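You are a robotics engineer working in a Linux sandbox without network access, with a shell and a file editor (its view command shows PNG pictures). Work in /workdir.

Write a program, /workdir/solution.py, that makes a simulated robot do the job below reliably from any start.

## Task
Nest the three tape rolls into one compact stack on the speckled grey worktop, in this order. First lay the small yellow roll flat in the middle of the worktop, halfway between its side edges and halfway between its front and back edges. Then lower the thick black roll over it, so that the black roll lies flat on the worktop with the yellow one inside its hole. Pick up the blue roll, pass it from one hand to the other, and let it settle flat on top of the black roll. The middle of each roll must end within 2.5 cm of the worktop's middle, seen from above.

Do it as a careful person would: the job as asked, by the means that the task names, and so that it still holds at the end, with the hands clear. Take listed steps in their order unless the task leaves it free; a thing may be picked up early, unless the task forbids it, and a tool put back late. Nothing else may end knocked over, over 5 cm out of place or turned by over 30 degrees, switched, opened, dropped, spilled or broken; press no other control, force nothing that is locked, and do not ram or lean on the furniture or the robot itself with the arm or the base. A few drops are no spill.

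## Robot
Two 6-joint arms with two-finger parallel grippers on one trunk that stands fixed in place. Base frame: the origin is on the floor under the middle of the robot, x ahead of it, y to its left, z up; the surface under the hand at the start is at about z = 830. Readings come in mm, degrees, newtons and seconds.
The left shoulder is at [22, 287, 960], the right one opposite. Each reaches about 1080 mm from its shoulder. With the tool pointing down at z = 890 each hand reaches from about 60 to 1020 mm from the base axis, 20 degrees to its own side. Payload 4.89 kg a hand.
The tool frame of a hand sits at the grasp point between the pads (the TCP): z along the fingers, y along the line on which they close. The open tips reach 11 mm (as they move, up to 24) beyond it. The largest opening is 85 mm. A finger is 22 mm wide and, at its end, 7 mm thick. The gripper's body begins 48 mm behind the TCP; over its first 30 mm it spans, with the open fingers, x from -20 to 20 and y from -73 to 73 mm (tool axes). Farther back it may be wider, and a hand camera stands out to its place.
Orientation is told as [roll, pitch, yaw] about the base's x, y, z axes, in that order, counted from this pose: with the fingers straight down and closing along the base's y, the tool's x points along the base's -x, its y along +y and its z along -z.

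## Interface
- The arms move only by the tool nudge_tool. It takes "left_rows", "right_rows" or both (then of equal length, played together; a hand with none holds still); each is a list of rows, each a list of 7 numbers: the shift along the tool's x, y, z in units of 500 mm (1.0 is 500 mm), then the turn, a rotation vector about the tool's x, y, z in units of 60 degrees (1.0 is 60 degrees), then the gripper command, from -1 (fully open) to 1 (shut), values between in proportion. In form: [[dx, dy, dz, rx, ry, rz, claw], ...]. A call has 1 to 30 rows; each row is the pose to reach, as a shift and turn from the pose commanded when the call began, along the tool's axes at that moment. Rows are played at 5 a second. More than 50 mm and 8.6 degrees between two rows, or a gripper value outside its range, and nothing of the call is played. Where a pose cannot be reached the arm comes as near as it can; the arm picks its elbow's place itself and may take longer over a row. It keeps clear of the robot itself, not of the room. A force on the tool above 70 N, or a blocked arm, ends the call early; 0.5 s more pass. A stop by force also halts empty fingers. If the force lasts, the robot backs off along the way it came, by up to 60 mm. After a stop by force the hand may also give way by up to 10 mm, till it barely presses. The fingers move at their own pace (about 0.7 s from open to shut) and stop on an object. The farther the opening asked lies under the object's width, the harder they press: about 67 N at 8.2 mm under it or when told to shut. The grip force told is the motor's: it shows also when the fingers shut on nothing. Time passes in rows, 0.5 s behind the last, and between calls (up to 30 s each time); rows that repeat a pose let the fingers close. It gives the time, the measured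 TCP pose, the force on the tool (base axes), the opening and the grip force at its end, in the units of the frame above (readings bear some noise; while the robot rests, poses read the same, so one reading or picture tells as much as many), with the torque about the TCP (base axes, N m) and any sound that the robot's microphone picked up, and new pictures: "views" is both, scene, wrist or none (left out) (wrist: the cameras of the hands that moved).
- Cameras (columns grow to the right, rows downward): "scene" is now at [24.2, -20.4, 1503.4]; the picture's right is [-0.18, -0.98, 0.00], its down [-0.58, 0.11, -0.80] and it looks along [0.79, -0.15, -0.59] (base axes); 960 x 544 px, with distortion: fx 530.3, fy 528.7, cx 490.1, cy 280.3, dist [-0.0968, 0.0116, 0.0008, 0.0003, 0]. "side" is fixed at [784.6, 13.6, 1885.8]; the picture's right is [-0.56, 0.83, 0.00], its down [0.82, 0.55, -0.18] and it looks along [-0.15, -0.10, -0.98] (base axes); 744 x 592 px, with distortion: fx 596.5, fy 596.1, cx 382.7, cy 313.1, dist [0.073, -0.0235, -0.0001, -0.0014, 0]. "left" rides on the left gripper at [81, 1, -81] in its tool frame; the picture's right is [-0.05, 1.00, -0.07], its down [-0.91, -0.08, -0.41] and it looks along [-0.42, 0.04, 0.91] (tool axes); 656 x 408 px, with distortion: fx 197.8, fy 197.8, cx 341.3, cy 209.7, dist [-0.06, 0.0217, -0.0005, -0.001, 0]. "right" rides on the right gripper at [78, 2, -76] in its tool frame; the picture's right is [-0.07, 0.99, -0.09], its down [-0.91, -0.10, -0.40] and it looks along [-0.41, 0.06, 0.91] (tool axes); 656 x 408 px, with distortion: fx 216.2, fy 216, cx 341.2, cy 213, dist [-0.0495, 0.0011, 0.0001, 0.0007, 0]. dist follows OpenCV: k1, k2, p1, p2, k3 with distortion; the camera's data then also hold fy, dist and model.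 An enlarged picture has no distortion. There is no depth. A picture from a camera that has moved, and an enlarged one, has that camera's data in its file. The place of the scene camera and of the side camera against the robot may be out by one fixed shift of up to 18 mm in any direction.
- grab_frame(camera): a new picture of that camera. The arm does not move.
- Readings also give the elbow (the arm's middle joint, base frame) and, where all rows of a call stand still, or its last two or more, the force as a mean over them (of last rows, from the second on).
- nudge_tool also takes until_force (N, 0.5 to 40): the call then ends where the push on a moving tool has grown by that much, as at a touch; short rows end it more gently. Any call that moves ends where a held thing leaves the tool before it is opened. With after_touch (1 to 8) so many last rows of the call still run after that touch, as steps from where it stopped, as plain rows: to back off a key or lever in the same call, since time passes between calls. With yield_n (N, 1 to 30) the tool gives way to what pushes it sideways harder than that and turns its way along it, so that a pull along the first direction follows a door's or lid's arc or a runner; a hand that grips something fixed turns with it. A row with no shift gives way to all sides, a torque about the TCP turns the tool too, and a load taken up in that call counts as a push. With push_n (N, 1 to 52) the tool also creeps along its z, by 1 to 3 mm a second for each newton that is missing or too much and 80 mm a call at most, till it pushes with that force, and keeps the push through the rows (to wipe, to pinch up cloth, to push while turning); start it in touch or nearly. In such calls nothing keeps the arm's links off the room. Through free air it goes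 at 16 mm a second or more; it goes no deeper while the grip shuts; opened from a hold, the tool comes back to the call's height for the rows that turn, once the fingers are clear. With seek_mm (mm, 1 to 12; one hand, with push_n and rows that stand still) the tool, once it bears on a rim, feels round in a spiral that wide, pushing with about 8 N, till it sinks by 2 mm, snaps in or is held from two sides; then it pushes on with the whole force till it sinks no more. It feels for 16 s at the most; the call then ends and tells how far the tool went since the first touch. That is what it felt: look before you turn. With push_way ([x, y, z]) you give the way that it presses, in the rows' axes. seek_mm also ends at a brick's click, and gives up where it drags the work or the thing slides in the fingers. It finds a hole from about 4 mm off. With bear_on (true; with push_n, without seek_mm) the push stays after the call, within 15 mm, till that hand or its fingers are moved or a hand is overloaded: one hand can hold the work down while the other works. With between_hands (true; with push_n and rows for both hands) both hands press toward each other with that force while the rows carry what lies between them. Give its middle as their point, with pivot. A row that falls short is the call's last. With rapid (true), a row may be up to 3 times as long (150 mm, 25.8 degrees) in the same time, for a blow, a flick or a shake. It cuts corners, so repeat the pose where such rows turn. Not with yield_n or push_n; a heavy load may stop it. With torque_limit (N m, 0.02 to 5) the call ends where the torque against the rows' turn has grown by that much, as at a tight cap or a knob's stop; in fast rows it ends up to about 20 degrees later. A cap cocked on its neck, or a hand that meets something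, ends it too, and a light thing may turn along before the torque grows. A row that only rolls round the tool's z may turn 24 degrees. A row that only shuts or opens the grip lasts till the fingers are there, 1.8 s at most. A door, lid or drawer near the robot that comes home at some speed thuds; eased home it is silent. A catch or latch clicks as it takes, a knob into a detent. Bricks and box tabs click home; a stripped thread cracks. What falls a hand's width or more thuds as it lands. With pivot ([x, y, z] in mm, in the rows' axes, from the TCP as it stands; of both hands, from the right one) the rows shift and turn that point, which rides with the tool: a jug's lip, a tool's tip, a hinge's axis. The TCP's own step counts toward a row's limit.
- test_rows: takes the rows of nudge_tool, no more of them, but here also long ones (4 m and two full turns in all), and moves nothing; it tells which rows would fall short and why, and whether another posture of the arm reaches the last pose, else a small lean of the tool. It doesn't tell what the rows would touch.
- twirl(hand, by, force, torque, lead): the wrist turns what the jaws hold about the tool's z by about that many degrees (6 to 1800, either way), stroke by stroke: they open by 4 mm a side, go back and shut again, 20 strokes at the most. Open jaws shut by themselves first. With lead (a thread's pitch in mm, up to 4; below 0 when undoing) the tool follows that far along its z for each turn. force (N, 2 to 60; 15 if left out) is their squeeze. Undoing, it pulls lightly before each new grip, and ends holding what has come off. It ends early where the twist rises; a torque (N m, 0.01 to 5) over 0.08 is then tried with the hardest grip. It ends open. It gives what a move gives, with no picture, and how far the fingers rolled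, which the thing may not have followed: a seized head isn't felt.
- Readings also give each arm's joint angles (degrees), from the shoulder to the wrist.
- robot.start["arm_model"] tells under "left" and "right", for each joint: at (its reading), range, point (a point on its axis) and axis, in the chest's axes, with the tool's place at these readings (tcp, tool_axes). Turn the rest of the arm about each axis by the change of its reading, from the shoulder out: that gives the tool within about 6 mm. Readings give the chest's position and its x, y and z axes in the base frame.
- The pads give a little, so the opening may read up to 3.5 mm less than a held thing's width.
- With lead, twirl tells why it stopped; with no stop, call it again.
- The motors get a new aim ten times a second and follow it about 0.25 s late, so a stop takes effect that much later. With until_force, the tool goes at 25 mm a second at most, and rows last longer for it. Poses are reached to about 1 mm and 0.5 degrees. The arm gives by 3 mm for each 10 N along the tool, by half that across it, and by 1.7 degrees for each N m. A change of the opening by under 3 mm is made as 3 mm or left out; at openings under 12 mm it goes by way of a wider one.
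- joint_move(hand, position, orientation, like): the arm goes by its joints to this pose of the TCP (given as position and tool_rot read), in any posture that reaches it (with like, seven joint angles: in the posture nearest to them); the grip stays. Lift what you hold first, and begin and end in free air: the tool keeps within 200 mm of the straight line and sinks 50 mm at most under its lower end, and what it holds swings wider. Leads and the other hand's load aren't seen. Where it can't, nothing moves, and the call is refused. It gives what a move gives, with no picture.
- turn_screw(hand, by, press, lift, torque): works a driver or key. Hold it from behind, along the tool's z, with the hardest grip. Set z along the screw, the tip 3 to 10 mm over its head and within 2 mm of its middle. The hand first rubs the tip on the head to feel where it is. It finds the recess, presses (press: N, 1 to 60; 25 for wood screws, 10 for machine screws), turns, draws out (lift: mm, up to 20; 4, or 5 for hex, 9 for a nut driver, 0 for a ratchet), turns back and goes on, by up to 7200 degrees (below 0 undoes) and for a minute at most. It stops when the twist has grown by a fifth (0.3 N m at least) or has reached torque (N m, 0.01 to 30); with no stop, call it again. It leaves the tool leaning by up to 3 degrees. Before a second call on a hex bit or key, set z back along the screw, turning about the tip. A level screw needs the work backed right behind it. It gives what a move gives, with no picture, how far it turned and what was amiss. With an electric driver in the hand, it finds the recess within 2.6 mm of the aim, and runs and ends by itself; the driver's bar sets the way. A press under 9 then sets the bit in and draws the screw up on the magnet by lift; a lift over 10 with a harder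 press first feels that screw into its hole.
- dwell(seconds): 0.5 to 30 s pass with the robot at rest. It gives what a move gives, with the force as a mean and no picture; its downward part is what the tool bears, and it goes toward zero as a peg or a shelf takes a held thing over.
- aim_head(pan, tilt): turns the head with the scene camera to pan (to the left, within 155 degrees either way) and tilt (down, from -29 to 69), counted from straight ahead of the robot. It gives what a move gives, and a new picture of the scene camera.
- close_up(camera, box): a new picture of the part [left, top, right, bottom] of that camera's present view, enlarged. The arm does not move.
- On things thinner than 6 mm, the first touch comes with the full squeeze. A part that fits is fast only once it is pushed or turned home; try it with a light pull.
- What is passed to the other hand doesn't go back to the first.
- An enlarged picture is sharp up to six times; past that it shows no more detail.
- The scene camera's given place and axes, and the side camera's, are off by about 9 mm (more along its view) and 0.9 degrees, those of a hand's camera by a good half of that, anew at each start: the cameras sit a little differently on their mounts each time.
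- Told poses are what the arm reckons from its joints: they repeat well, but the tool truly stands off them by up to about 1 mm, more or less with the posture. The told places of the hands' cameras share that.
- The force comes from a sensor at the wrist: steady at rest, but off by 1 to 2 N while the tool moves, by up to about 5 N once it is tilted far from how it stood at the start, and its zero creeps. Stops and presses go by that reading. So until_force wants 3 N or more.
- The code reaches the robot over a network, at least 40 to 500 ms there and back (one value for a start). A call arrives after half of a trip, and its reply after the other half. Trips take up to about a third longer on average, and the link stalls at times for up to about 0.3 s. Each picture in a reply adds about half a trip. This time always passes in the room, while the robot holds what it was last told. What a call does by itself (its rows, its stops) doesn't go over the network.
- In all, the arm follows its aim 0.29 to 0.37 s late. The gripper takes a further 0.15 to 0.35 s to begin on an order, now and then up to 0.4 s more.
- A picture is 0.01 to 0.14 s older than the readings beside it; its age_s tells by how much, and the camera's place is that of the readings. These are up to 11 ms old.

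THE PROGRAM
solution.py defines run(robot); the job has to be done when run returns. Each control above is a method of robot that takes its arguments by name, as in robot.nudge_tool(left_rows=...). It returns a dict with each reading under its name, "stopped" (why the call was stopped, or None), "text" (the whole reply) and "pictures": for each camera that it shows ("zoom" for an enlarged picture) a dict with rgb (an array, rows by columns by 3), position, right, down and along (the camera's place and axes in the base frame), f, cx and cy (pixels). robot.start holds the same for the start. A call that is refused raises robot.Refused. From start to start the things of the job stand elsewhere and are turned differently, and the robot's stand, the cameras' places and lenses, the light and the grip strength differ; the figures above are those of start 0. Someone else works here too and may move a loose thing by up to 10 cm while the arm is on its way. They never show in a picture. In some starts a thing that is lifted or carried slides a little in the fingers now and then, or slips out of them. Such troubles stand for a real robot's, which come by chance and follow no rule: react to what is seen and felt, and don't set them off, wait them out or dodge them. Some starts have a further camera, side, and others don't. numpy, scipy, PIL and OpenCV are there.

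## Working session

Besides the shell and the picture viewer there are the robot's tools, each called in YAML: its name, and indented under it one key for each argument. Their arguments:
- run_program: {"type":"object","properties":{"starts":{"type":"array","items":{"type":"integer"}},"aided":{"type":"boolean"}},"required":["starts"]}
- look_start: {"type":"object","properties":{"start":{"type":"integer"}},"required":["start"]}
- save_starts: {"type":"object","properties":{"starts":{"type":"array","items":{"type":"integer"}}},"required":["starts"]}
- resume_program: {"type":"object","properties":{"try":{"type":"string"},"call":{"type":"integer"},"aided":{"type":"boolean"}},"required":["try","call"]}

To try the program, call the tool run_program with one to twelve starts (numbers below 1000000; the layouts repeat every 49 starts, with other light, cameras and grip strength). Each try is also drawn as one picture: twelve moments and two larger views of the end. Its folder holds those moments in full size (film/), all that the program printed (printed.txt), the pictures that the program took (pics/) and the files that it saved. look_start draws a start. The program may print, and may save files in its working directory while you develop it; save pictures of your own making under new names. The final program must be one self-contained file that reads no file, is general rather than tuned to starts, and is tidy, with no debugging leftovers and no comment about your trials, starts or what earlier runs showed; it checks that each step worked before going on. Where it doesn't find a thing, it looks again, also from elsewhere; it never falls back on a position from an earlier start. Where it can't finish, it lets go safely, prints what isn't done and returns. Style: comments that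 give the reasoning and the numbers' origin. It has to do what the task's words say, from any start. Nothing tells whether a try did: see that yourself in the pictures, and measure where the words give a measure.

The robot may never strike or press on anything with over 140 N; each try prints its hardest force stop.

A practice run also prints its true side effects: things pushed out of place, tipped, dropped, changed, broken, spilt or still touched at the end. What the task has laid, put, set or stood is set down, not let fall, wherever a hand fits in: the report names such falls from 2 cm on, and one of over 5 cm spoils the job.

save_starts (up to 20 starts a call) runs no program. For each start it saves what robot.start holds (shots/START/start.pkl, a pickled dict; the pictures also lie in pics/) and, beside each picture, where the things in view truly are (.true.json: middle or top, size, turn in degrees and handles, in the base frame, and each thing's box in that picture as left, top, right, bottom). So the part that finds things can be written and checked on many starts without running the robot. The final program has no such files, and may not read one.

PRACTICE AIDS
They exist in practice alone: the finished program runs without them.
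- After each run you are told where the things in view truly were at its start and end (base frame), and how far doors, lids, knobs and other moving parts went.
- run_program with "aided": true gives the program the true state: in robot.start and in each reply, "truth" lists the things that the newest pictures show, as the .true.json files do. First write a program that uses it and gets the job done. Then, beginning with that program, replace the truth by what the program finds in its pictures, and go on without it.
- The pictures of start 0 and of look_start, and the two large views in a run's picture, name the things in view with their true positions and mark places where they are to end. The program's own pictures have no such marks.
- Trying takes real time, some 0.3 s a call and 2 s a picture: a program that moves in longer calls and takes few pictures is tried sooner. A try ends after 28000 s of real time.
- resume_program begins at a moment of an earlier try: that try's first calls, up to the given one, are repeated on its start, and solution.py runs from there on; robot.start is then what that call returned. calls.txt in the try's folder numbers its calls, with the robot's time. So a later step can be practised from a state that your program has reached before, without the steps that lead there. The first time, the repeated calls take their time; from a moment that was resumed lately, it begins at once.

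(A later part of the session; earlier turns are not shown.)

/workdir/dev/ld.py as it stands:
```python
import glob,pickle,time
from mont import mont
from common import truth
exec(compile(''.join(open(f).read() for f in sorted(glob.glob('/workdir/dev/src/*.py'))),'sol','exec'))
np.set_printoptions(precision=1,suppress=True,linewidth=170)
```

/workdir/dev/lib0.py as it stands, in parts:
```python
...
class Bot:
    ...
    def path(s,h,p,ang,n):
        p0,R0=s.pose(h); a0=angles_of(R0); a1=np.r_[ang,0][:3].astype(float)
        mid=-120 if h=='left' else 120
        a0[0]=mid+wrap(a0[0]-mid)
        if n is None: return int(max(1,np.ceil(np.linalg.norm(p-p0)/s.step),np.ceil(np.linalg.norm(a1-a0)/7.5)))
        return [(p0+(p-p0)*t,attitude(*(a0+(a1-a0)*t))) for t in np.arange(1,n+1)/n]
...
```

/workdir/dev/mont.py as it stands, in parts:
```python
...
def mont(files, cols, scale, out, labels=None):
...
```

run_program:
  starts: [203104,519700,321763,292525,791016,154323,313465,120718,150203,278940,686017,569970]

```text
start 203104: the program ran to its end; ended at 269 s after 156 calls; force stops 0; side effects: none; picture: runs/026_start203104/film.png
truly, at the start (base frame, mm): insulating tape middle [654.0, 4.0, 942.0], turned 179.0 degrees; hobby chest worktop top [888.0, -20.0, 932.0], turned -128.0 degrees; duct tape middle [1031.0, 201.0, 958.0], turned -103.0 degrees; masking tape middle [713.0, -126.0, 945.0], turned -128.0 degrees
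truly, at the end (base frame, mm): insulating tape middle [887.0, -19.0, 942.0], turned -174.0 degrees; hobby chest worktop top [888.0, -20.0, 932.0], turned -128.0 degrees; duct tape middle [887.0, -19.0, 958.0], turned -96.0 degrees; masking tape middle [886.0, -18.0, 996.0], turned 174.0 degrees; lid middle [392.0, -780.0, 1064.0], turned -128.0 degrees; green filament spool middle [567.0, -661.0, 987.0], turned -151.0 degrees; purple filament spool middle [677.0, -496.0, 987.0], turned -102.0 degrees; silica bead jar middle [392.0, -780.0, 1016.0], turned -128.0 degrees
truly, parts that move: top hobby chest drawer slides from 0 (shut) to 473 (open) mm: 0 at the start, 0 to 0 on the way, 0 at the end; second hobby chest drawer slides from 0 (shut) to 473 (open) mm: 0 at the start, 0 to 0 on the way, 0 at the end
done; off the middle by 2 mm (blue), 1 mm (black), 1 mm (yellow)

start 519700: the program ran to its end; ended at 297 s after 153 calls; force stops 0; side effects: none; picture: runs/026_start519700/film.png
truly, at the start (base frame, mm): insulating tape middle [841.0, -125.0, 865.0], turned 152.0 degrees; hobby chest worktop top [903.0, -201.0, 856.0], turned -139.0 degrees; duct tape middle [910.0, 56.0, 880.0], turned 78.0 degrees; masking tape middle [702.0, -222.0, 868.0], turned 145.0 degrees; purple filament spool middle [644.0, -613.0, 907.0], turned -51.0 degrees; paint brush middle [861.0, -463.0, 864.0], turned -91.0 degrees
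truly, at the end (base frame, mm): insulating tape middle [902.0, -202.0, 865.0], turned 146.0 degrees; hobby chest worktop top [903.0, -201.0, 856.0], turned -139.0 degrees; duct tape middle [902.0, -201.0, 880.0], turned 58.0 degrees; masking tape middle [901.0, -202.0, 915.0], turned 71.0 degrees; purple filament spool middle [644.0, -613.0, 907.0], turned -51.0 degrees; green filament spool middle [480.0, -746.0, 907.0], turned -140.0 degrees; lid middle [324.0, -798.0, 977.0], turned -139.0 degrees; silica bead jar middle [324.0, -798.0, 933.0], turned -139.0 degrees
truly, parts that move: top hobby chest drawer slides from 0 (shut) to 434 (open) mm: 0 at the start, 0 to 0 on the way, 0 at the end; second hobby chest drawer slides from 0 (shut) to 434 (open) mm: 0 at the start, 0 to 0 on the way, 0 at the end; third hobby chest drawer slides from 0 (shut) to 434 (open) mm: 0 at the start, 0 to 0 on the way, 0 at the end
done; off the middle by 2 mm (blue), 0 mm (black), 0 mm (yellow)

start 321763: the program ran to its end; ended at 309 s after 158 calls; force stops 0; side effects: none; picture: runs/026_start321763/film.png
truly, at the start (base frame, mm): insulating tape middle [838.0, 188.0, 837.0], turned -148.0 degrees; hobby chest worktop top [899.0, -77.0, 828.0], turned -131.0 degrees; duct tape middle [944.0, 79.0, 851.0], turned -73.0 degrees; masking tape middle [700.0, -103.0, 840.0], turned -120.0 degrees; purple filament spool middle [666.0, -491.0, 877.0], turned -71.0 degrees
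truly, at the end (base frame, mm): insulating tape middle [897.0, -77.0, 837.0], turned -163.0 degrees; hobby chest worktop top [899.0, -77.0, 828.0], turned -131.0 degrees; duct tape middle [897.0, -76.0, 851.0], turned -106.0 degrees; masking tape middle [896.0, -76.0, 885.0], turned 169.0 degrees; lid middle [419.0, -728.0, 946.0], turned -131.0 degrees; green filament spool middle [547.0, -626.0, 877.0], turned -141.0 degrees; silica bead jar middle [419.0, -728.0, 903.0], turned -131.0 degrees; purple filament spool middle [666.0, -491.0, 877.0], turned -71.0 degrees
truly, parts that move: top hobby chest drawer slides from 0 (shut) to 422 (open) mm: 0 at the start, 0 to 0 on the way, 0 at the end; second hobby chest drawer slides from 0 (shut) to 422 (open) mm: 0 at the start, 0 to 0 on the way, 0 at the end; third hobby chest drawer slides from 0 (shut) to 422 (open) mm: 0 at the start, 0 to 0 on the way, 0 at the end
done; off the middle by 3 mm (blue), 2 mm (black), 1 mm (yellow)

start 292525: the program ran to its end; ended at 260 s after 159 calls; force stops 0; side effects: none; picture: runs/026_start292525/film.png
truly, at the start (base frame, mm): insulating tape middle [797.0, -92.0, 933.0], turned 26.0 degrees; hobby chest worktop top [901.0, -130.0, 923.0], turned -138.0 degrees; duct tape middle [838.0, 155.0, 948.0], turned 123.0 degrees; masking tape middle [635.0, -36.0, 936.0], turned 61.0 degrees; purple filament spool middle [556.0, -596.0, 978.0], turned -125.0 degrees; paint brush middle [801.0, -363.0, 931.0], turned -96.0 degrees
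truly, at the end (base frame, mm): insulating tape middle [899.0, -130.0, 933.0], turned 21.0 degrees; hobby chest worktop top [901.0, -130.0, 923.0], turned -138.0 degrees; duct tape middle [899.0, -130.0, 948.0], turned 87.0 degrees; masking tape middle [900.0, -131.0, 987.0], turned -13.0 degrees; purple filament spool middle [556.0, -596.0, 978.0], turned -125.0 degrees; green filament spool middle [366.0, -706.0, 978.0], turned 166.0 degrees; lid middle [274.0, -795.0, 1055.0], turned -138.0 degrees; silica bead jar middle [274.0, -795.0, 1007.0], turned -138.0 degrees
truly, parts that move: top hobby chest drawer slides from 0 (shut) to 477 (open) mm: 0 at the start, 0 to 0 on the way, 0 at the end; second hobby chest drawer slides from 0 (shut) to 477 (open) mm: 0 at the start, 0 to 0 on the way, 0 at the end
setback: the blue roll is no longer where it was
done; off the middle by 1 mm (blue), 1 mm (black), 1 mm (yellow)

start 791016: the program ran to its end; ended at 449 s after 213 calls; force stops 0; side effects: none; picture: runs/026_start791016/film.png
truly, at the start (base frame, mm): insulating tape middle [655.0, -242.0, 835.0], turned -69.0 degrees; hobby chest worktop top [846.0, -131.0, 826.0], turned -139.0 degrees; duct tape middle [926.0, 89.0, 848.0], turned -38.0 degrees; masking tape middle [583.0, -139.0, 837.0], turned -117.0 degrees; purple filament spool middle [562.0, -454.0, 875.0], turned -97.0 degrees; paint brush middle [756.0, -349.0, 833.0], turned -75.0 degrees; green filament spool middle [425.0, -628.0, 875.0], turned -149.0 degrees; mug middle [922.0, -272.0, 870.0], turned 67.0 degrees
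truly, at the end (base frame, mm): insulating tape middle [844.0, -130.0, 835.0], turned -53.0 degrees; hobby chest worktop top [846.0, -131.0, 826.0], turned -139.0 degrees; duct tape middle [843.0, -131.0, 848.0], turned -76.0 degrees; masking tape middle [843.0, -131.0, 883.0], turned -53.0 degrees; purple filament spool middle [562.0, -454.0, 875.0], turned -97.0 degrees; green filament spool middle [425.0, -628.0, 875.0], turned -149.0 degrees; lid middle [284.0, -713.0, 943.0], turned -139.0 degrees; silica bead jar middle [284.0, -713.0, 900.0], turned -139.0 degrees
truly, parts that move: top hobby chest drawer slides from 0 (shut) to 422 (open) mm: 0 at the start, 0 to 0 on the way, 0 at the end; second hobby chest drawer slides from 0 (shut) to 422 (open) mm: 0 at the start, 0 to 0 on the way, 0 at the end; third hobby chest drawer slides from 0 (shut) to 422 (open) mm: 0 at the start, 0 to 0 on the way, 0 at the end
setback: the yellow roll has slipped from the fingers
setback: as the left hand holds its roll, it can't lay it there
setback: there is no bare spot for the yellow roll
setback: the black roll has slipped from the fingers
done; off the middle by 1 mm (blue), 1 mm (black), 1 mm (yellow)

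start 154323: the program ran to its end; ended at 284 s after 149 calls; force stops 0; side effects: none; picture: runs/026_start154323/film.png
truly, at the start (base frame, mm): insulating tape middle [676.0, 53.0, 830.0], turned -23.0 degrees; hobby chest worktop top [859.0, 2.0, 821.0], turned -129.0 degrees; duct tape middle [764.0, 206.0, 844.0], turned 54.0 degrees; masking tape middle [574.0, -30.0, 833.0], turned 104.0 degrees; purple filament spool middle [641.0, -419.0, 870.0], turned -69.0 degrees; paint brush middle [832.0, -195.0, 829.0], turned -67.0 degrees; green filament spool middle [527.0, -558.0, 870.0], turned -139.0 degrees
truly, at the end (base frame, mm): insulating tape middle [857.0, 1.0, 830.0], turned -20.0 degrees; hobby chest worktop top [859.0, 2.0, 821.0], turned -129.0 degrees; duct tape middle [857.0, 0.0, 844.0], turned 43.0 degrees; masking tape middle [856.0, 1.0, 878.0], turned 51.0 degrees; lid middle [403.0, -664.0, 938.0], turned -129.0 degrees; green filament spool middle [527.0, -558.0, 870.0], turned -139.0 degrees; silica bead jar middle [403.0, -664.0, 896.0], turned -129.0 degrees; purple filament spool middle [641.0, -419.0, 870.0], turned -69.0 degrees; white desiccant cup middle [305.0, -768.0, 886.0], turned -129.0 degrees
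truly, parts that move: top hobby chest drawer slides from 0 (shut) to 421 (open) mm: 0 at the start, 0 to 0 on the way, 0 at the end; second hobby chest drawer slides from 0 (shut) to 421 (open) mm: 0 at the start, 0 to 0 on the way, 0 at the end; third hobby chest drawer slides from 0 (shut) to 421 (open) mm: 0 at the start, 0 to 0 on the way, 0 at the end
done; off the middle by 2 mm (blue), 2 mm (black), 1 mm (yellow)

start 313465: the program ran to its end; ended at 255 s after 155 calls; force stops 0; side effects: none; picture: runs/026_start313465/film.png
truly, at the start (base frame, mm): insulating tape middle [989.0, 127.0, 932.0], turned 148.0 degrees; hobby chest worktop top [926.0, -23.0, 922.0], turned -130.0 degrees; duct tape middle [822.0, 230.0, 947.0], turned -56.0 degrees; masking tape middle [718.0, -69.0, 935.0], turned -137.0 degrees
truly, at the end (base frame, mm): insulating tape middle [924.0, -23.0, 932.0], turned 138.0 degrees; hobby chest worktop top [926.0, -23.0, 922.0], turned -130.0 degrees; duct tape middle [924.0, -23.0, 947.0], turned -69.0 degrees; masking tape middle [924.0, -23.0, 986.0], turned 166.0 degrees; green filament spool middle [540.0, -650.0, 977.0], turned -140.0 degrees; lid middle [398.0, -767.0, 1054.0], turned -130.0 degrees; silica bead jar middle [398.0, -767.0, 1006.0], turned -130.0 degrees; purple filament spool middle [702.0, -467.0, 977.0], turned -62.0 degrees
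truly, parts that move: top hobby chest drawer slides from 0 (shut) to 476 (open) mm: 0 at the start, 0 to 0 on the way, 0 at the end; second hobby chest drawer slides from 0 (shut) to 476 (open) mm: 0 at the start, 0 to 0 on the way, 0 at the end
done; off the middle by 2 mm (blue), 2 mm (black), 1 mm (yellow)

start 120718: the program ran to its end; ended at 305 s after 157 calls; force stops 0; side effects: none; picture: runs/026_start120718/film.png
truly, at the start (base frame, mm): insulating tape middle [860.0, 20.0, 837.0], turned 122.0 degrees; hobby chest worktop top [941.0, -2.0, 827.0], turned -130.0 degrees; duct tape middle [918.0, 179.0, 850.0], turned -117.0 degrees; masking tape middle [732.0, -105.0, 839.0], turned 168.0 degrees; purple filament spool middle [768.0, -399.0, 876.0], turned -70.0 degrees
truly, at the end (base frame, mm): insulating tape middle [939.0, -3.0, 837.0], turned 123.0 degrees; hobby chest worktop top [941.0, -2.0, 827.0], turned -130.0 degrees; duct tape middle [938.0, -2.0, 850.0], turned -126.0 degrees; masking tape middle [938.0, -2.0, 885.0], turned -129.0 degrees; lid middle [479.0, -668.0, 945.0], turned -130.0 degrees; silica bead jar middle [479.0, -668.0, 902.0], turned -130.0 degrees; green filament spool middle [605.0, -562.0, 876.0], turned -140.0 degrees; white desiccant cup middle [381.0, -772.0, 889.0], turned -130.0 degrees
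truly, parts that move: top hobby chest drawer slides from 0 (shut) to 423 (open) mm: 0 at the start, 0 to 0 on the way, 0 at the end; second hobby chest drawer slides from 0 (shut) to 423 (open) mm: 0 at the start, 0 to 0 on the way, 0 at the end; third hobby chest drawer slides from 0 (shut) to 423 (open) mm: 0 at the start, 0 to 0 on the way, 0 at the end
done; off the middle by 3 mm (blue), 2 mm (black), 1 mm (yellow)

start 150203: the program ran to its end; ended at 259 s after 152 calls; force stops 0; side effects: none; picture: runs/026_start150203/film.png
truly, at the start (base frame, mm): insulating tape middle [799.0, -112.0, 835.0], turned 150.0 degrees; hobby chest worktop top [883.0, -152.0, 826.0], turned -140.0 degrees; duct tape middle [924.0, -17.0, 849.0], turned 24.0 degrees; masking tape middle [637.0, -147.0, 838.0], turned -4.0 degrees; purple filament spool middle [595.0, -526.0, 875.0], turned -80.0 degrees; green filament spool middle [458.0, -642.0, 875.0], turned -150.0 degrees; paint brush middle [851.0, -357.0, 834.0], turned -18.0 degrees
truly, at the end (base frame, mm): insulating tape middle [880.0, -152.0, 835.0], turned 146.0 degrees; hobby chest worktop top [883.0, -152.0, 826.0], turned -140.0 degrees; duct tape middle [880.0, -153.0, 849.0], turned 17.0 degrees; masking tape middle [879.0, -153.0, 883.0], turned -94.0 degrees; green filament spool middle [458.0, -642.0, 875.0], turned -150.0 degrees; purple filament spool middle [595.0, -526.0, 875.0], turned -80.0 degrees; lid middle [318.0, -725.0, 943.0], turned -140.0 degrees; silica bead jar middle [318.0, -725.0, 901.0], turned -140.0 degrees
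truly, parts that move: top hobby chest drawer slides from 0 (shut) to 420 (open) mm: 0 at the start, 0 to 0 on the way, 0 at the end; second hobby chest drawer slides from 0 (shut) to 420 (open) mm: 0 at the start, 0 to 0 on the way, 0 at the end; third hobby chest drawer slides from 0 (shut) to 420 (open) mm: 0 at the start, 0 to 0 on the way, 0 at the end
done; off the middle by 2 mm (blue), 2 mm (black), 0 mm (yellow)

start 278940: the program ran to its end; ended at 265 s after 158 calls; force stops 0; side effects: none; picture: runs/026_start278940/film.png
truly, at the start (base frame, mm): insulating tape middle [981.0, -192.0, 831.0], turned -161.0 degrees; hobby chest worktop top [914.0, -120.0, 823.0], turned -135.0 degrees; duct tape middle [991.0, -2.0, 845.0], turned 43.0 degrees; masking tape middle [659.0, -171.0, 835.0], turned -44.0 degrees; purple filament spool middle [655.0, -513.0, 872.0], turned -75.0 degrees; paint brush middle [832.0, -338.0, 830.0], turned -84.0 degrees
truly, at the end (base frame, mm): insulating tape middle [912.0, -120.0, 831.0], turned -155.0 degrees; hobby chest worktop top [914.0, -120.0, 823.0], turned -135.0 degrees; duct tape middle [912.0, -120.0, 845.0], turned 17.0 degrees; masking tape middle [911.0, -120.0, 880.0], turned -130.0 degrees; lid middle [394.0, -731.0, 939.0], turned -135.0 degrees; green filament spool middle [528.0, -638.0, 872.0], turned -145.0 degrees; silica bead jar middle [394.0, -731.0, 897.0], turned -135.0 degrees; purple filament spool middle [655.0, -513.0, 872.0], turned -75.0 degrees
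truly, parts that move: top hobby chest drawer slides from 0 (shut) to 418 (open) mm: 0 at the start, 0 to 0 on the way, 0 at the end; second hobby chest drawer slides from 0 (shut) to 418 (open) mm: 0 at the start, 0 to 0 on the way, 0 at the end; third hobby chest drawer slides from 0 (shut) to 418 (open) mm: 0 at the start, 0 to 0 on the way, 0 at the end
done; off the middle by 1 mm (blue), 1 mm (black), 0 mm (yellow)

start 686017: the program ran to its end; ended at 309 s after 166 calls; force stops 0; side effects: none; picture: runs/026_start686017/film.png
truly, at the start (base frame, mm): insulating tape middle [928.0, -67.0, 892.0], turned -20.0 degrees; hobby chest worktop top [871.0, -16.0, 882.0], turned -131.0 degrees; duct tape middle [843.0, 297.0, 907.0], turned -116.0 degrees; masking tape middle [580.0, -83.0, 895.0], turned -125.0 degrees; purple filament spool middle [672.0, -467.0, 935.0], turned -74.0 degrees; paint brush middle [840.0, -294.0, 891.0], turned -44.0 degrees
truly, at the end (base frame, mm): insulating tape middle [869.0, -16.0, 892.0], turned -13.0 degrees; hobby chest worktop top [871.0, -16.0, 882.0], turned -131.0 degrees; duct tape middle [869.0, -16.0, 907.0], turned -136.0 degrees; masking tape middle [869.0, -16.0, 944.0], turned -61.0 degrees; lid middle [359.0, -725.0, 1009.0], turned -131.0 degrees; green filament spool middle [504.0, -656.0, 935.0], turned -161.0 degrees; silica bead jar middle [359.0, -725.0, 963.0], turned -131.0 degrees; purple filament spool middle [672.0, -467.0, 935.0], turned -74.0 degrees
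truly, parts that move: top hobby chest drawer slides from 0 (shut) to 456 (open) mm: 0 at the start, 0 to 0 on the way, 0 at the end; second hobby chest drawer slides from 0 (shut) to 456 (open) mm: 0 at the start, 0 to 0 on the way, 0 at the end; third hobby chest drawer slides from 0 (shut) to 456 (open) mm: 0 at the start, 0 to 0 on the way, 0 at the end
setback: the yellow roll is no longer where it was
done; off the middle by 1 mm (blue), 1 mm (black), 0 mm (yellow)

start 569970: the program ran to its end; ended at 266 s after 159 calls; force stops 0; side effects: none; picture: runs/026_start569970/film.png
truly, at the start (base frame, mm): insulating tape middle [983.0, -73.0, 896.0], turned 37.0 degrees; hobby chest worktop top [926.0, 19.0, 886.0], turned -131.0 degrees; duct tape middle [920.0, 326.0, 911.0], turned -56.0 degrees; masking tape middle [813.0, 109.0, 899.0], turned 153.0 degrees; purple filament spool middle [714.0, -445.0, 939.0], turned -91.0 degrees; paint brush middle [925.0, -233.0, 895.0], turned -42.0 degrees
truly, at the end (base frame, mm): insulating tape middle [924.0, 19.0, 896.0], turned 43.0 degrees; hobby chest worktop top [926.0, 19.0, 886.0], turned -131.0 degrees; duct tape middle [923.0, 19.0, 911.0], turned -75.0 degrees; masking tape middle [923.0, 19.0, 948.0], turned -84.0 degrees; lid middle [412.0, -688.0, 1013.0], turned -131.0 degrees; silica bead jar middle [412.0, -688.0, 967.0], turned -131.0 degrees; green filament spool middle [555.0, -630.0, 939.0], turned -102.0 degrees; purple filament spool middle [714.0, -445.0, 939.0], turned -91.0 degrees; white desiccant cup middle [303.0, -798.0, 953.0], turned -131.0 degrees
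truly, parts that move: top hobby chest drawer slides from 0 (shut) to 456 (open) mm: 0 at the start, 0 to 0 on the way, 0 at the end; second hobby chest drawer slides from 0 (shut) to 456 (open) mm: 0 at the start, 0 to 0 on the way, 0 at the end; third hobby chest drawer slides from 0 (shut) to 456 (open) mm: 0 at the start, 0 to 0 on the way, 0 at the end
done; off the middle by 3 mm (blue), 2 mm (black), 2 mm (yellow)
```

View /workdir/runs/026_start791016/film.png

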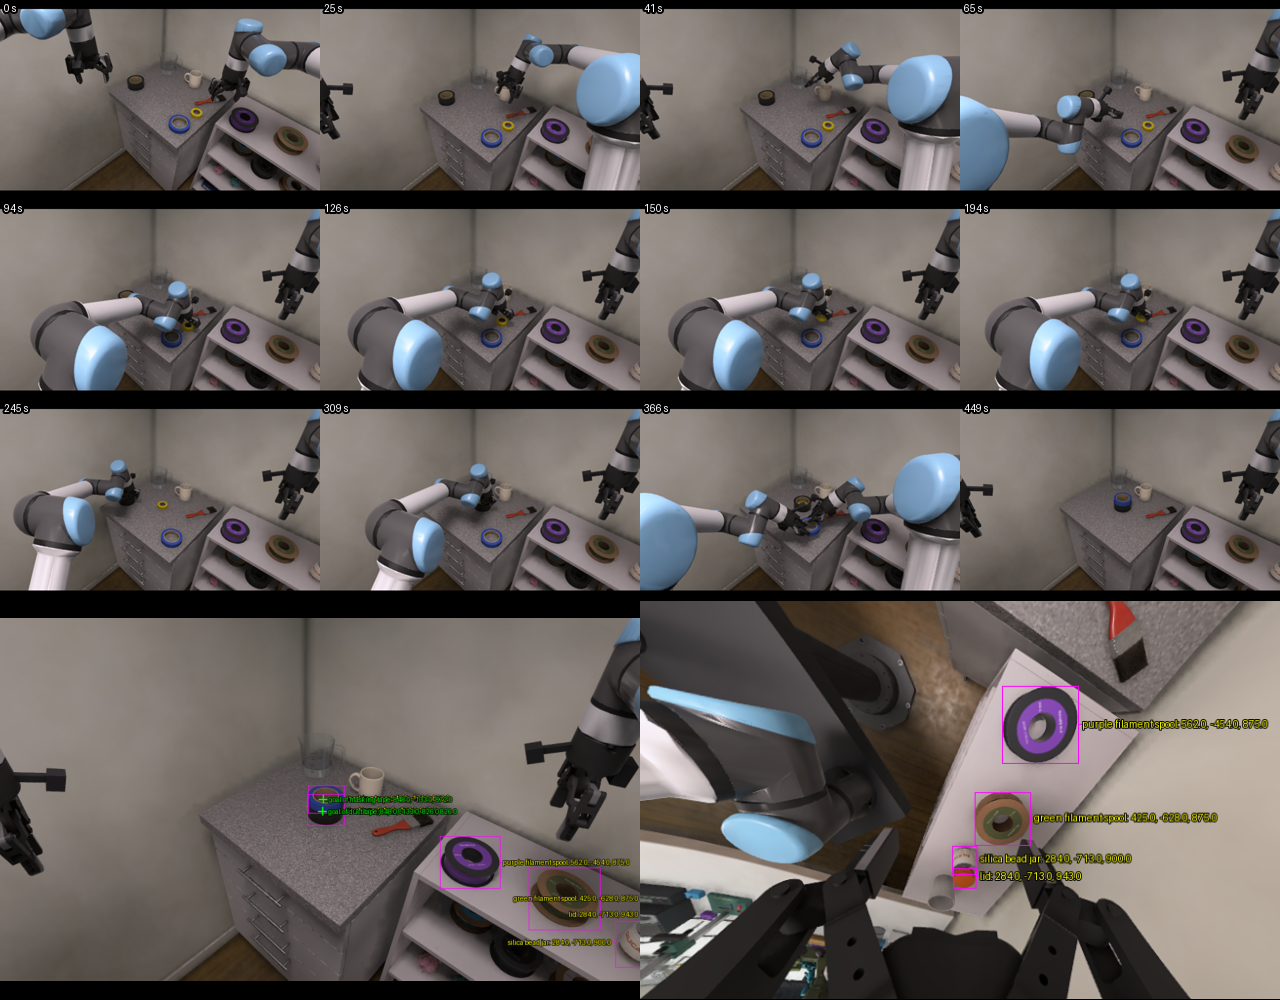

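```bash
cd /workdir/dev && python - <<'EOF'
from lp import *
run='026_start791016'
fs=sorted(glob.glob(f'../runs/{run}/pics/*_zoom.png'),key=lambda f:int(os.path.basename(f).split('_')[0]))[14:32]
ims=[]
for f in fs:
    im=cv2.imread(f); s=min(210/im.shape[1],170/im.shape[0]); ims.append(cv2.resize(im,None,fx=s,fy=s,interpolation=cv2.INTER_AREA))
mont(ims,6,1,'m.png',[os.path.basename(f)[:3] for f in fs])
EOF
sed -n '/^class Hold/,/^def cheapest/p;/def laying(/,/def picking/p' src/60_plan.py | head -90
```

```text
class Hold:
    """A roll in a hand: where it sits in the tool frame, and the opening it was taken at."""

    def __init__(self, roll, tool, gap):
        self.roll, self.gap = roll.moved(tool.inverse()), gap

    def pose(self, foot, heading):
        """The tool's pose that has the roll level with its lower face at `foot`."""
        level = Pose(np.zeros(3), turn_onto(FINGERS_DOWN @ self.roll.axis, UP) @ FINGERS_DOWN)
        axes = turn(np.radians(heading - level.angles()[0]) * UP) @ level.axes
        return Pose(foot + self.roll.height * UP - axes @ self.roll.top, axes)


def cheapest(options):
    def laying(self, hand, hold, foot):
        """(cost, pose, index) for laying what is held down at `foot`, or None."""
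        poses = [hold.pose(foot, heading) for heading in self.headings(hand, foot)]
        points = self.swept(hand, hold.gap, min(hold.gap + 18.0, FULL_OPENING))
        return self.best_pose(hand, poses, points, hold.roll.colour)

    def laying_cost(self, hand, roll, grip, foot):
        """What it will cost to lay the roll at `foot` with that grip, or None. A roll may
        swing by some degrees in the fingers, so a grip that then still does is worth more."""
        def laying(swing):
            tool = grip.pose(roll, 0.0) @ Pose(np.zeros(3), turn([0.0, np.radians(swing), 0.0]))
            return self.laying(hand, Hold(roll, tool, grip.gap), foot)

        lay = laying(0.0)
        return lay and lay[0] + 2.0 * sum(laying(swing) is None for swing in (-9.0, 9.0))

    def picking(self, hand, roll, foot=None, liked_lean=25.0):
```

View /workdir/dev/m.png

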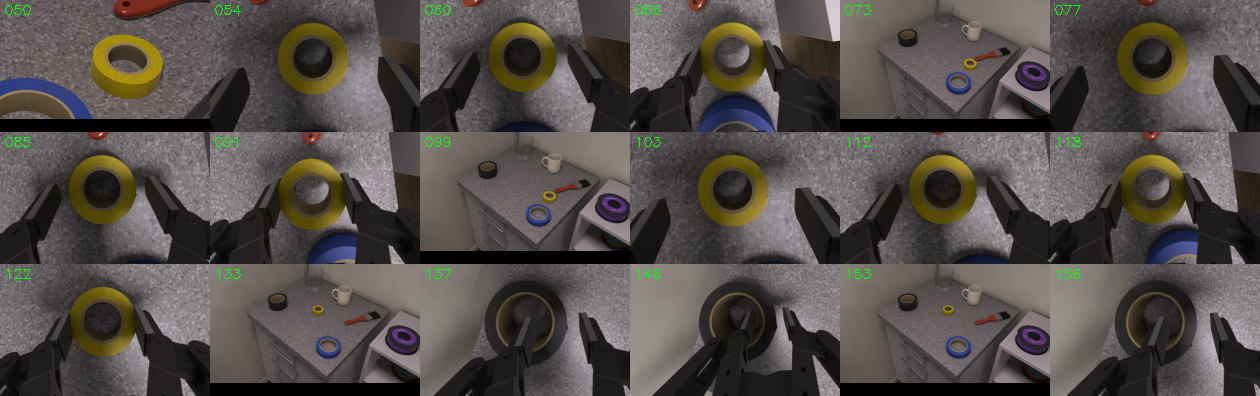

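run_program:
  starts: [442301,170249,783943,784770,234542,63159,316720,147275,784840,511537,499352,288261]

```text
start 442301: the program ran to its end; ended at 300 s after 155 calls; force stops 0; side effects: none; picture: runs/027_start442301/film.png
truly, at the start (base frame, mm): insulating tape middle [829.0, -73.0, 860.0], turned 38.0 degrees; hobby chest worktop top [911.0, -121.0, 852.0], turned -140.0 degrees; duct tape middle [913.0, 91.0, 875.0], turned -25.0 degrees; masking tape middle [693.0, -220.0, 864.0], turned -146.0 degrees; purple filament spool middle [574.0, -483.0, 902.0], turned -28.0 degrees; green filament spool middle [437.0, -595.0, 902.0], turned -168.0 degrees; paint brush middle [899.0, -348.0, 860.0], turned -44.0 degrees
truly, at the end (base frame, mm): insulating tape middle [909.0, -120.0, 860.0], turned 34.0 degrees; hobby chest worktop top [911.0, -121.0, 852.0], turned -140.0 degrees; duct tape middle [910.0, -120.0, 875.0], turned -45.0 degrees; masking tape middle [910.0, -120.0, 910.0], turned 124.0 degrees; green filament spool middle [437.0, -595.0, 902.0], turned -168.0 degrees; purple filament spool middle [574.0, -483.0, 902.0], turned -28.0 degrees; lid middle [327.0, -708.0, 972.0], turned -140.0 degrees; silica bead jar middle [327.0, -708.0, 928.0], turned -140.0 degrees
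truly, parts that move: top hobby chest drawer slides from 0 (shut) to 432 (open) mm: 0 at the start, 0 to 0 on the way, 0 at the end; second hobby chest drawer slides from 0 (shut) to 432 (open) mm: 0 at the start, 0 to 0 on the way, 0 at the end; third hobby chest drawer slides from 0 (shut) to 432 (open) mm: 0 at the start, 0 to 0 on the way, 0 at the end
setback: the yellow roll is no longer where it was
done; off the middle by 1 mm (blue), 0 mm (black), 1 mm (yellow)

start 170249: the program ran to its end; ended at 273 s after 162 calls; force stops 0; side effects: none; picture: runs/027_start170249/film.png
truly, at the start (base frame, mm): insulating tape middle [569.0, -40.0, 819.0], turned -174.0 degrees; hobby chest worktop top [876.0, -54.0, 810.0], turned -136.0 degrees; duct tape middle [808.0, 158.0, 832.0], turned 136.0 degrees; masking tape middle [696.0, -97.0, 822.0], turned -114.0 degrees; purple filament spool middle [644.0, -433.0, 858.0], turned -24.0 degrees
truly, at the end (base frame, mm): insulating tape middle [874.0, -54.0, 819.0], turned -164.0 degrees; hobby chest worktop top [876.0, -54.0, 810.0], turned -136.0 degrees; duct tape middle [874.0, -53.0, 832.0], turned 124.0 degrees; masking tape middle [873.0, -54.0, 866.0], turned 159.0 degrees; lid middle [363.0, -654.0, 925.0], turned -136.0 degrees; green filament spool middle [495.0, -564.0, 858.0], turned -146.0 degrees; silica bead jar middle [363.0, -654.0, 883.0], turned -136.0 degrees; purple filament spool middle [644.0, -433.0, 858.0], turned -24.0 degrees; white desiccant cup middle [257.0, -745.0, 874.0], turned -136.0 degrees
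truly, parts that move: top hobby chest drawer slides from 0 (shut) to 412 (open) mm: 0 at the start, 0 to 0 on the way, 0 at the end; second hobby chest drawer slides from 0 (shut) to 412 (open) mm: 0 at the start, 0 to 0 on the way, 0 at the end; third hobby chest drawer slides from 0 (shut) to 412 (open) mm: 0 at the start, 0 to 0 on the way, 0 at the end
setback: the yellow roll is no longer where it was
done; off the middle by 2 mm (blue), 1 mm (black), 1 mm (yellow)

start 783943: the program ran to its end; ended at 260 s after 160 calls; force stops 0; side effects: none; picture: runs/027_start783943/film.png
truly, at the start (base frame, mm): insulating tape middle [746.0, 54.0, 928.0], turned 66.0 degrees; hobby chest worktop top [893.0, 3.0, 918.0], turned -128.0 degrees; duct tape middle [839.0, 222.0, 943.0], turned -109.0 degrees; masking tape middle [586.0, -20.0, 931.0], turned -175.0 degrees
truly, at the end (base frame, mm): insulating tape middle [890.0, 2.0, 928.0], turned 74.0 degrees; hobby chest worktop top [893.0, 3.0, 918.0], turned -128.0 degrees; duct tape middle [890.0, 3.0, 943.0], turned -119.0 degrees; masking tape middle [888.0, 2.0, 982.0], turned 162.0 degrees; green filament spool middle [492.0, -575.0, 973.0], turned -162.0 degrees; purple filament spool middle [617.0, -421.0, 973.0], turned -44.0 degrees; lid middle [399.0, -744.0, 1048.0], turned -128.0 degrees; silica bead jar middle [399.0, -744.0, 1001.0], turned -128.0 degrees
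truly, parts that move: top hobby chest drawer slides from 0 (shut) to 467 (open) mm: 0 at the start, 0 to 0 on the way, 0 at the end; second hobby chest drawer slides from 0 (shut) to 467 (open) mm: 0 at the start, 0 to 0 on the way, 0 at the end; third hobby chest drawer slides from 0 (shut) to 467 (open) mm: 0 at the start, 0 to 0 on the way, 0 at the end
setback: the black roll is no longer where it was
done; off the middle by 4 mm (blue), 2 mm (black), 1 mm (yellow)

start 784770: the program ran to its end; ended at 309 s after 166 calls; force stops 0; side effects: none; picture: runs/027_start784770/film.png
truly, at the start (base frame, mm): insulating tape middle [808.0, 56.0, 831.0], turned -118.0 degrees; hobby chest worktop top [927.0, -123.0, 823.0], turned -138.0 degrees; duct tape middle [996.0, 67.0, 846.0], turned -135.0 degrees; masking tape middle [632.0, -119.0, 835.0], turned 130.0 degrees; purple filament spool middle [678.0, -549.0, 872.0], turned -87.0 degrees; paint brush middle [837.0, -370.0, 831.0], turned -61.0 degrees; green filament spool middle [547.0, -693.0, 872.0], turned -155.0 degrees
truly, at the end (base frame, mm): insulating tape middle [925.0, -124.0, 831.0], turned -132.0 degrees; hobby chest worktop top [927.0, -123.0, 823.0], turned -138.0 degrees; duct tape middle [925.0, -125.0, 846.0], turned -145.0 degrees; masking tape middle [923.0, -125.0, 880.0], turned 75.0 degrees; lid middle [376.0, -724.0, 941.0], turned -138.0 degrees; silica bead jar middle [376.0, -724.0, 898.0], turned -138.0 degrees; green filament spool middle [547.0, -693.0, 872.0], turned -155.0 degrees; purple filament spool middle [678.0, -549.0, 872.0], turned -87.0 degrees; white desiccant cup middle [263.0, -814.0, 888.0], turned -138.0 degrees
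truly, parts that move: top hobby chest drawer slides from 0 (shut) to 426 (open) mm: 0 at the start, 0 to 0 on the way, 0 at the end; second hobby chest drawer slides from 0 (shut) to 426 (open) mm: 0 at the start, 0 to 0 on the way, 0 at the end; third hobby chest drawer slides from 0 (shut) to 426 (open) mm: 0 at the start, 0 to 0 on the way, 0 at the end
setback: the blue roll is no longer where it was
done; off the middle by 3 mm (blue), 2 mm (black), 0 mm (yellow)

start 234542: the program ran to its end; ended at 255 s after 158 calls; force stops 0; side effects: none; picture: runs/027_start234542/film.png
truly, at the start (base frame, mm): insulating tape middle [744.0, -85.0, 928.0], turned -157.0 degrees; hobby chest worktop top [924.0, 34.0, 919.0], turned -131.0 degrees; duct tape middle [803.0, 122.0, 944.0], turned -137.0 degrees; masking tape middle [597.0, -18.0, 932.0], turned -163.0 degrees
truly, at the end (base frame, mm): insulating tape middle [921.0, 33.0, 928.0], turned -133.0 degrees; hobby chest worktop top [924.0, 34.0, 919.0], turned -131.0 degrees; duct tape middle [921.0, 33.0, 944.0], turned -141.0 degrees; masking tape middle [919.0, 33.0, 983.0], turned 128.0 degrees; lid middle [418.0, -728.0, 1050.0], turned 175.0 degrees; green filament spool middle [590.0, -588.0, 974.0], turned 167.0 degrees; silica bead jar middle [418.0, -728.0, 1002.0], turned 175.0 degrees; purple filament spool middle [728.0, -441.0, 974.0], turned -125.0 degrees
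truly, parts that move: top hobby chest drawer slides from 0 (shut) to 470 (open) mm: 0 at the start, 0 to 0 on the way, 0 at the end; second hobby chest drawer slides from 0 (shut) to 470 (open) mm: 0 at the start, 0 to 0 on the way, 0 at the end
done; off the middle by 3 mm (blue), 2 mm (black), 2 mm (yellow)

start 63159: the program ran to its end; ended at 264 s after 161 calls; force stops 0; side effects: none; picture: runs/027_start63159/film.png
truly, at the start (base frame, mm): insulating tape middle [794.0, -17.0, 910.0], turned 116.0 degrees; hobby chest worktop top [843.0, -132.0, 900.0], turned -137.0 degrees; duct tape middle [848.0, 192.0, 925.0], turned 64.0 degrees; masking tape middle [565.0, -165.0, 913.0], turned -149.0 degrees; purple filament spool middle [537.0, -487.0, 954.0], turned -37.0 degrees; paint brush middle [826.0, -364.0, 909.0], turned -113.0 degrees
truly, at the end (base frame, mm): insulating tape middle [840.0, -132.0, 910.0], turned 114.0 degrees; hobby chest worktop top [843.0, -132.0, 900.0], turned -137.0 degrees; duct tape middle [840.0, -132.0, 925.0], turned 44.0 degrees; masking tape middle [840.0, -132.0, 963.0], turned -85.0 degrees; purple filament spool middle [537.0, -487.0, 954.0], turned -37.0 degrees; green filament spool middle [341.0, -723.0, 954.0], turned -163.0 degrees; lid middle [250.0, -782.0, 1028.0], turned -137.0 degrees; silica bead jar middle [250.0, -782.0, 982.0], turned -137.0 degrees
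truly, parts that move: top hobby chest drawer slides from 0 (shut) to 458 (open) mm: 0 at the start, 0 to 0 on the way, 0 at the end; second hobby chest drawer slides from 0 (shut) to 458 (open) mm: 0 at the start, 0 to 0 on the way, 0 at the end; third hobby chest drawer slides from 0 (shut) to 458 (open) mm: 0 at the start, 0 to 0 on the way, 0 at the end
setback: the yellow roll is no longer where it was
done; off the middle by 2 mm (blue), 1 mm (black), 1 mm (yellow)

start 316720: the program ran to its end; ended at 293 s after 156 calls; force stops 0; side effects: none; picture: runs/027_start316720/film.png
truly, at the start (base frame, mm): insulating tape middle [917.0, -179.0, 857.0], turned 118.0 degrees; hobby chest worktop top [910.0, -86.0, 847.0], turned -133.0 degrees; duct tape middle [853.0, 113.0, 871.0], turned -130.0 degrees; masking tape middle [656.0, -46.0, 859.0], turned 77.0 degrees; purple filament spool middle [617.0, -472.0, 898.0], turned -63.0 degrees; green filament spool middle [507.0, -653.0, 898.0], turned 157.0 degrees
truly, at the end (base frame, mm): insulating tape middle [908.0, -87.0, 857.0], turned 113.0 degrees; hobby chest worktop top [910.0, -86.0, 847.0], turned -133.0 degrees; duct tape middle [908.0, -87.0, 871.0], turned -142.0 degrees; masking tape middle [907.0, -87.0, 906.0], turned 23.0 degrees; lid middle [396.0, -735.0, 968.0], turned -133.0 degrees; purple filament spool middle [617.0, -472.0, 898.0], turned -63.0 degrees; green filament spool middle [507.0, -653.0, 898.0], turned 157.0 degrees; silica bead jar middle [396.0, -735.0, 924.0], turned -133.0 degrees
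truly, parts that move: top hobby chest drawer slides from 0 (shut) to 432 (open) mm: 0 at the start, 0 to 0 on the way, 0 at the end; second hobby chest drawer slides from 0 (shut) to 432 (open) mm: 0 at the start, 0 to 0 on the way, 0 at the end; third hobby chest drawer slides from 0 (shut) to 432 (open) mm: 0 at the start, 0 to 0 on the way, 0 at the end
setback: the yellow roll is no longer where it was
done; off the middle by 1 mm (blue), 0 mm (black), 0 mm (yellow)

start 147275: the program ran to its end; ended at 279 s after 154 calls; force stops 0; side effects: none; picture: runs/027_start147275/film.png
truly, at the start (base frame, mm): insulating tape middle [702.0, 59.0, 929.0], turned -119.0 degrees; hobby chest worktop top [896.0, -76.0, 919.0], turned -136.0 degrees; duct tape middle [911.0, 275.0, 944.0], turned 20.0 degrees; masking tape middle [641.0, -82.0, 932.0], turned -75.0 degrees; purple filament spool middle [573.0, -520.0, 974.0], turned -131.0 degrees
truly, at the end (base frame, mm): insulating tape middle [893.0, -76.0, 929.0], turned -134.0 degrees; hobby chest worktop top [896.0, -76.0, 919.0], turned -136.0 degrees; duct tape middle [894.0, -77.0, 944.0], turned -3.0 degrees; masking tape middle [893.0, -77.0, 983.0], turned -132.0 degrees; purple filament spool middle [573.0, -520.0, 974.0], turned -131.0 degrees; green filament spool middle [431.0, -711.0, 974.0], turned -128.0 degrees; lid middle [301.0, -752.0, 1050.0], turned -136.0 degrees; silica bead jar middle [301.0, -752.0, 1002.0], turned -136.0 degrees
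truly, parts that move: top hobby chest drawer slides from 0 (shut) to 470 (open) mm: 0 at the start, 0 to 0 on the way, 0 at the end; second hobby chest drawer slides from 0 (shut) to 470 (open) mm: 0 at the start, 0 to 0 on the way, 0 at the end; third hobby chest drawer slides from 0 (shut) to 470 (open) mm: 0 at the start, 0 to 0 on the way, 0 at the end
done; off the middle by 2 mm (blue), 1 mm (black), 1 mm (yellow)

start 784840: the program ran to its end; ended at 295 s after 167 calls; force stops 0; side effects: none; picture: runs/027_start784840/film.png
truly, at the start (base frame, mm): insulating tape middle [837.0, -32.0, 831.0], turned -34.0 degrees; hobby chest worktop top [897.0, -62.0, 822.0], turned -137.0 degrees; duct tape middle [883.0, 139.0, 845.0], turned -139.0 degrees; masking tape middle [631.0, -35.0, 834.0], turned -88.0 degrees; purple filament spool middle [624.0, -450.0, 871.0], turned -77.0 degrees
truly, at the end (base frame, mm): insulating tape middle [895.0, -62.0, 831.0], turned -34.0 degrees; hobby chest worktop top [897.0, -62.0, 822.0], turned -137.0 degrees; duct tape middle [895.0, -61.0, 845.0], turned -173.0 degrees; masking tape middle [892.0, -60.0, 879.0], turned -142.0 degrees; lid middle [354.0, -662.0, 939.0], turned -137.0 degrees; green filament spool middle [491.0, -573.0, 871.0], turned -147.0 degrees; silica bead jar middle [354.0, -662.0, 897.0], turned -137.0 degrees; purple filament spool middle [624.0, -450.0, 871.0], turned -77.0 degrees; white desiccant cup middle [243.0, -751.0, 888.0], turned -137.0 degrees
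truly, parts that move: top hobby chest drawer slides from 0 (shut) to 422 (open) mm: 0 at the start, 0 to 0 on the way, 0 at the end; second hobby chest drawer slides from 0 (shut) to 422 (open) mm: 0 at the start, 0 to 0 on the way, 0 at the end; third hobby chest drawer slides from 0 (shut) to 422 (open) mm: 0 at the start, 0 to 0 on the way, 0 at the end
setback: the black roll has slipped from the fingers
done; off the middle by 4 mm (blue), 2 mm (black), 0 mm (yellow)

start 511537: the program ran to its end; ended at 266 s after 155 calls; force stops 0; side effects: none; picture: runs/027_start511537/film.png
truly, at the start (base frame, mm): insulating tape middle [950.0, -37.0, 908.0], turned 147.0 degrees; hobby chest worktop top [925.0, -147.0, 898.0], turned -140.0 degrees; duct tape middle [1017.0, 134.0, 923.0], turned -43.0 degrees; masking tape middle [725.0, -220.0, 911.0], turned 8.0 degrees
truly, at the end (base frame, mm): insulating tape middle [923.0, -147.0, 908.0], turned 142.0 degrees; hobby chest worktop top [925.0, -147.0, 898.0], turned -140.0 degrees; duct tape middle [923.0, -147.0, 923.0], turned -72.0 degrees; masking tape middle [923.0, -147.0, 960.0], turned -70.0 degrees; purple filament spool middle [586.0, -590.0, 952.0], turned -40.0 degrees; lid middle [306.0, -764.0, 1025.0], turned -140.0 degrees; green filament spool middle [478.0, -732.0, 952.0], turned -123.0 degrees; silica bead jar middle [306.0, -764.0, 979.0], turned -140.0 degrees
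truly, parts that move: top hobby chest drawer slides from 0 (shut) to 456 (open) mm: 0 at the start, 0 to 0 on the way, 0 at the end; second hobby chest drawer slides from 0 (shut) to 456 (open) mm: 0 at the start, 0 to 0 on the way, 0 at the end; third hobby chest drawer slides from 0 (shut) to 456 (open) mm: 0 at the start, 0 to 0 on the way, 0 at the end
setback: the black roll is no longer where it was
done; off the middle by 2 mm (blue), 1 mm (black), 0 mm (yellow)

start 499352: the program ran to its end; ended at 283 s after 172 calls; force stops 0; side effects: none; picture: runs/027_start499352/film.png
truly, at the start (base frame, mm): insulating tape middle [677.0, -28.0, 893.0], turned 113.0 degrees; hobby chest worktop top [926.0, -166.0, 883.0], turned -138.0 degrees; duct tape middle [919.0, 90.0, 907.0], turned -103.0 degrees; masking tape middle [602.0, -167.0, 896.0], turned 106.0 degrees; purple filament spool middle [595.0, -524.0, 936.0], turned -128.0 degrees
truly, at the end (base frame, mm): insulating tape middle [925.0, -165.0, 893.0], turned 88.0 degrees; hobby chest worktop top [926.0, -166.0, 883.0], turned -138.0 degrees; duct tape middle [924.0, -165.0, 907.0], turned -128.0 degrees; masking tape middle [922.0, -165.0, 945.0], turned 52.0 degrees; purple filament spool middle [595.0, -524.0, 936.0], turned -128.0 degrees; green filament spool middle [418.0, -699.0, 936.0], turned -136.0 degrees; lid middle [331.0, -808.0, 1010.0], turned -138.0 degrees; silica bead jar middle [331.0, -808.0, 964.0], turned -138.0 degrees
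truly, parts that move: top hobby chest drawer slides from 0 (shut) to 457 (open) mm: 0 at the start, 0 to 0 on the way, 0 at the end; second hobby chest drawer slides from 0 (shut) to 457 (open) mm: 0 at the start, 0 to 0 on the way, 0 at the end; third hobby chest drawer slides from 0 (shut) to 457 (open) mm: 0 at the start, 0 to 0 on the way, 0 at the end
setback: the black roll has slipped from the fingers
done; off the middle by 3 mm (blue), 1 mm (black), 1 mm (yellow)

start 288261: the program ran to its end; ended at 296 s after 176 calls; force stops 0; side effects: none; picture: runs/027_start288261/film.png
truly, at the start (base frame, mm): insulating tape middle [872.0, -43.0, 914.0], turned -94.0 degrees; hobby chest worktop top [936.0, -87.0, 904.0], turned -133.0 degrees; duct tape middle [940.0, 274.0, 929.0], turned -50.0 degrees; masking tape middle [677.0, -13.0, 917.0], turned -23.0 degrees; purple filament spool middle [618.0, -491.0, 958.0], turned -43.0 degrees; paint brush middle [881.0, -332.0, 913.0], turned -101.0 degrees
truly, at the end (base frame, mm): insulating tape middle [935.0, -87.0, 914.0], turned -98.0 degrees; hobby chest worktop top [936.0, -87.0, 904.0], turned -133.0 degrees; duct tape middle [935.0, -87.0, 929.0], turned -96.0 degrees; masking tape middle [935.0, -88.0, 967.0], turned -78.0 degrees; purple filament spool middle [618.0, -491.0, 958.0], turned -43.0 degrees; green filament spool middle [493.0, -668.0, 958.0], turned 160.0 degrees; lid middle [390.0, -781.0, 1032.0], turned -133.0 degrees; silica bead jar middle [390.0, -781.0, 986.0], turned -133.0 degrees
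truly, parts that move: top hobby chest drawer slides from 0 (shut) to 461 (open) mm: 0 at the start, 0 to 0 on the way, 0 at the end; second hobby chest drawer slides from 0 (shut) to 461 (open) mm: 0 at the start, 0 to 0 on the way, 0 at the end; third hobby chest drawer slides from 0 (shut) to 461 (open) mm: 0 at the start, 0 to 0 on the way, 0 at the end
setback: the yellow roll is no longer where it was
setback: the black roll has slipped from the fingers
done; off the middle by 1 mm (blue), 1 mm (black), 0 mm (yellow)
```

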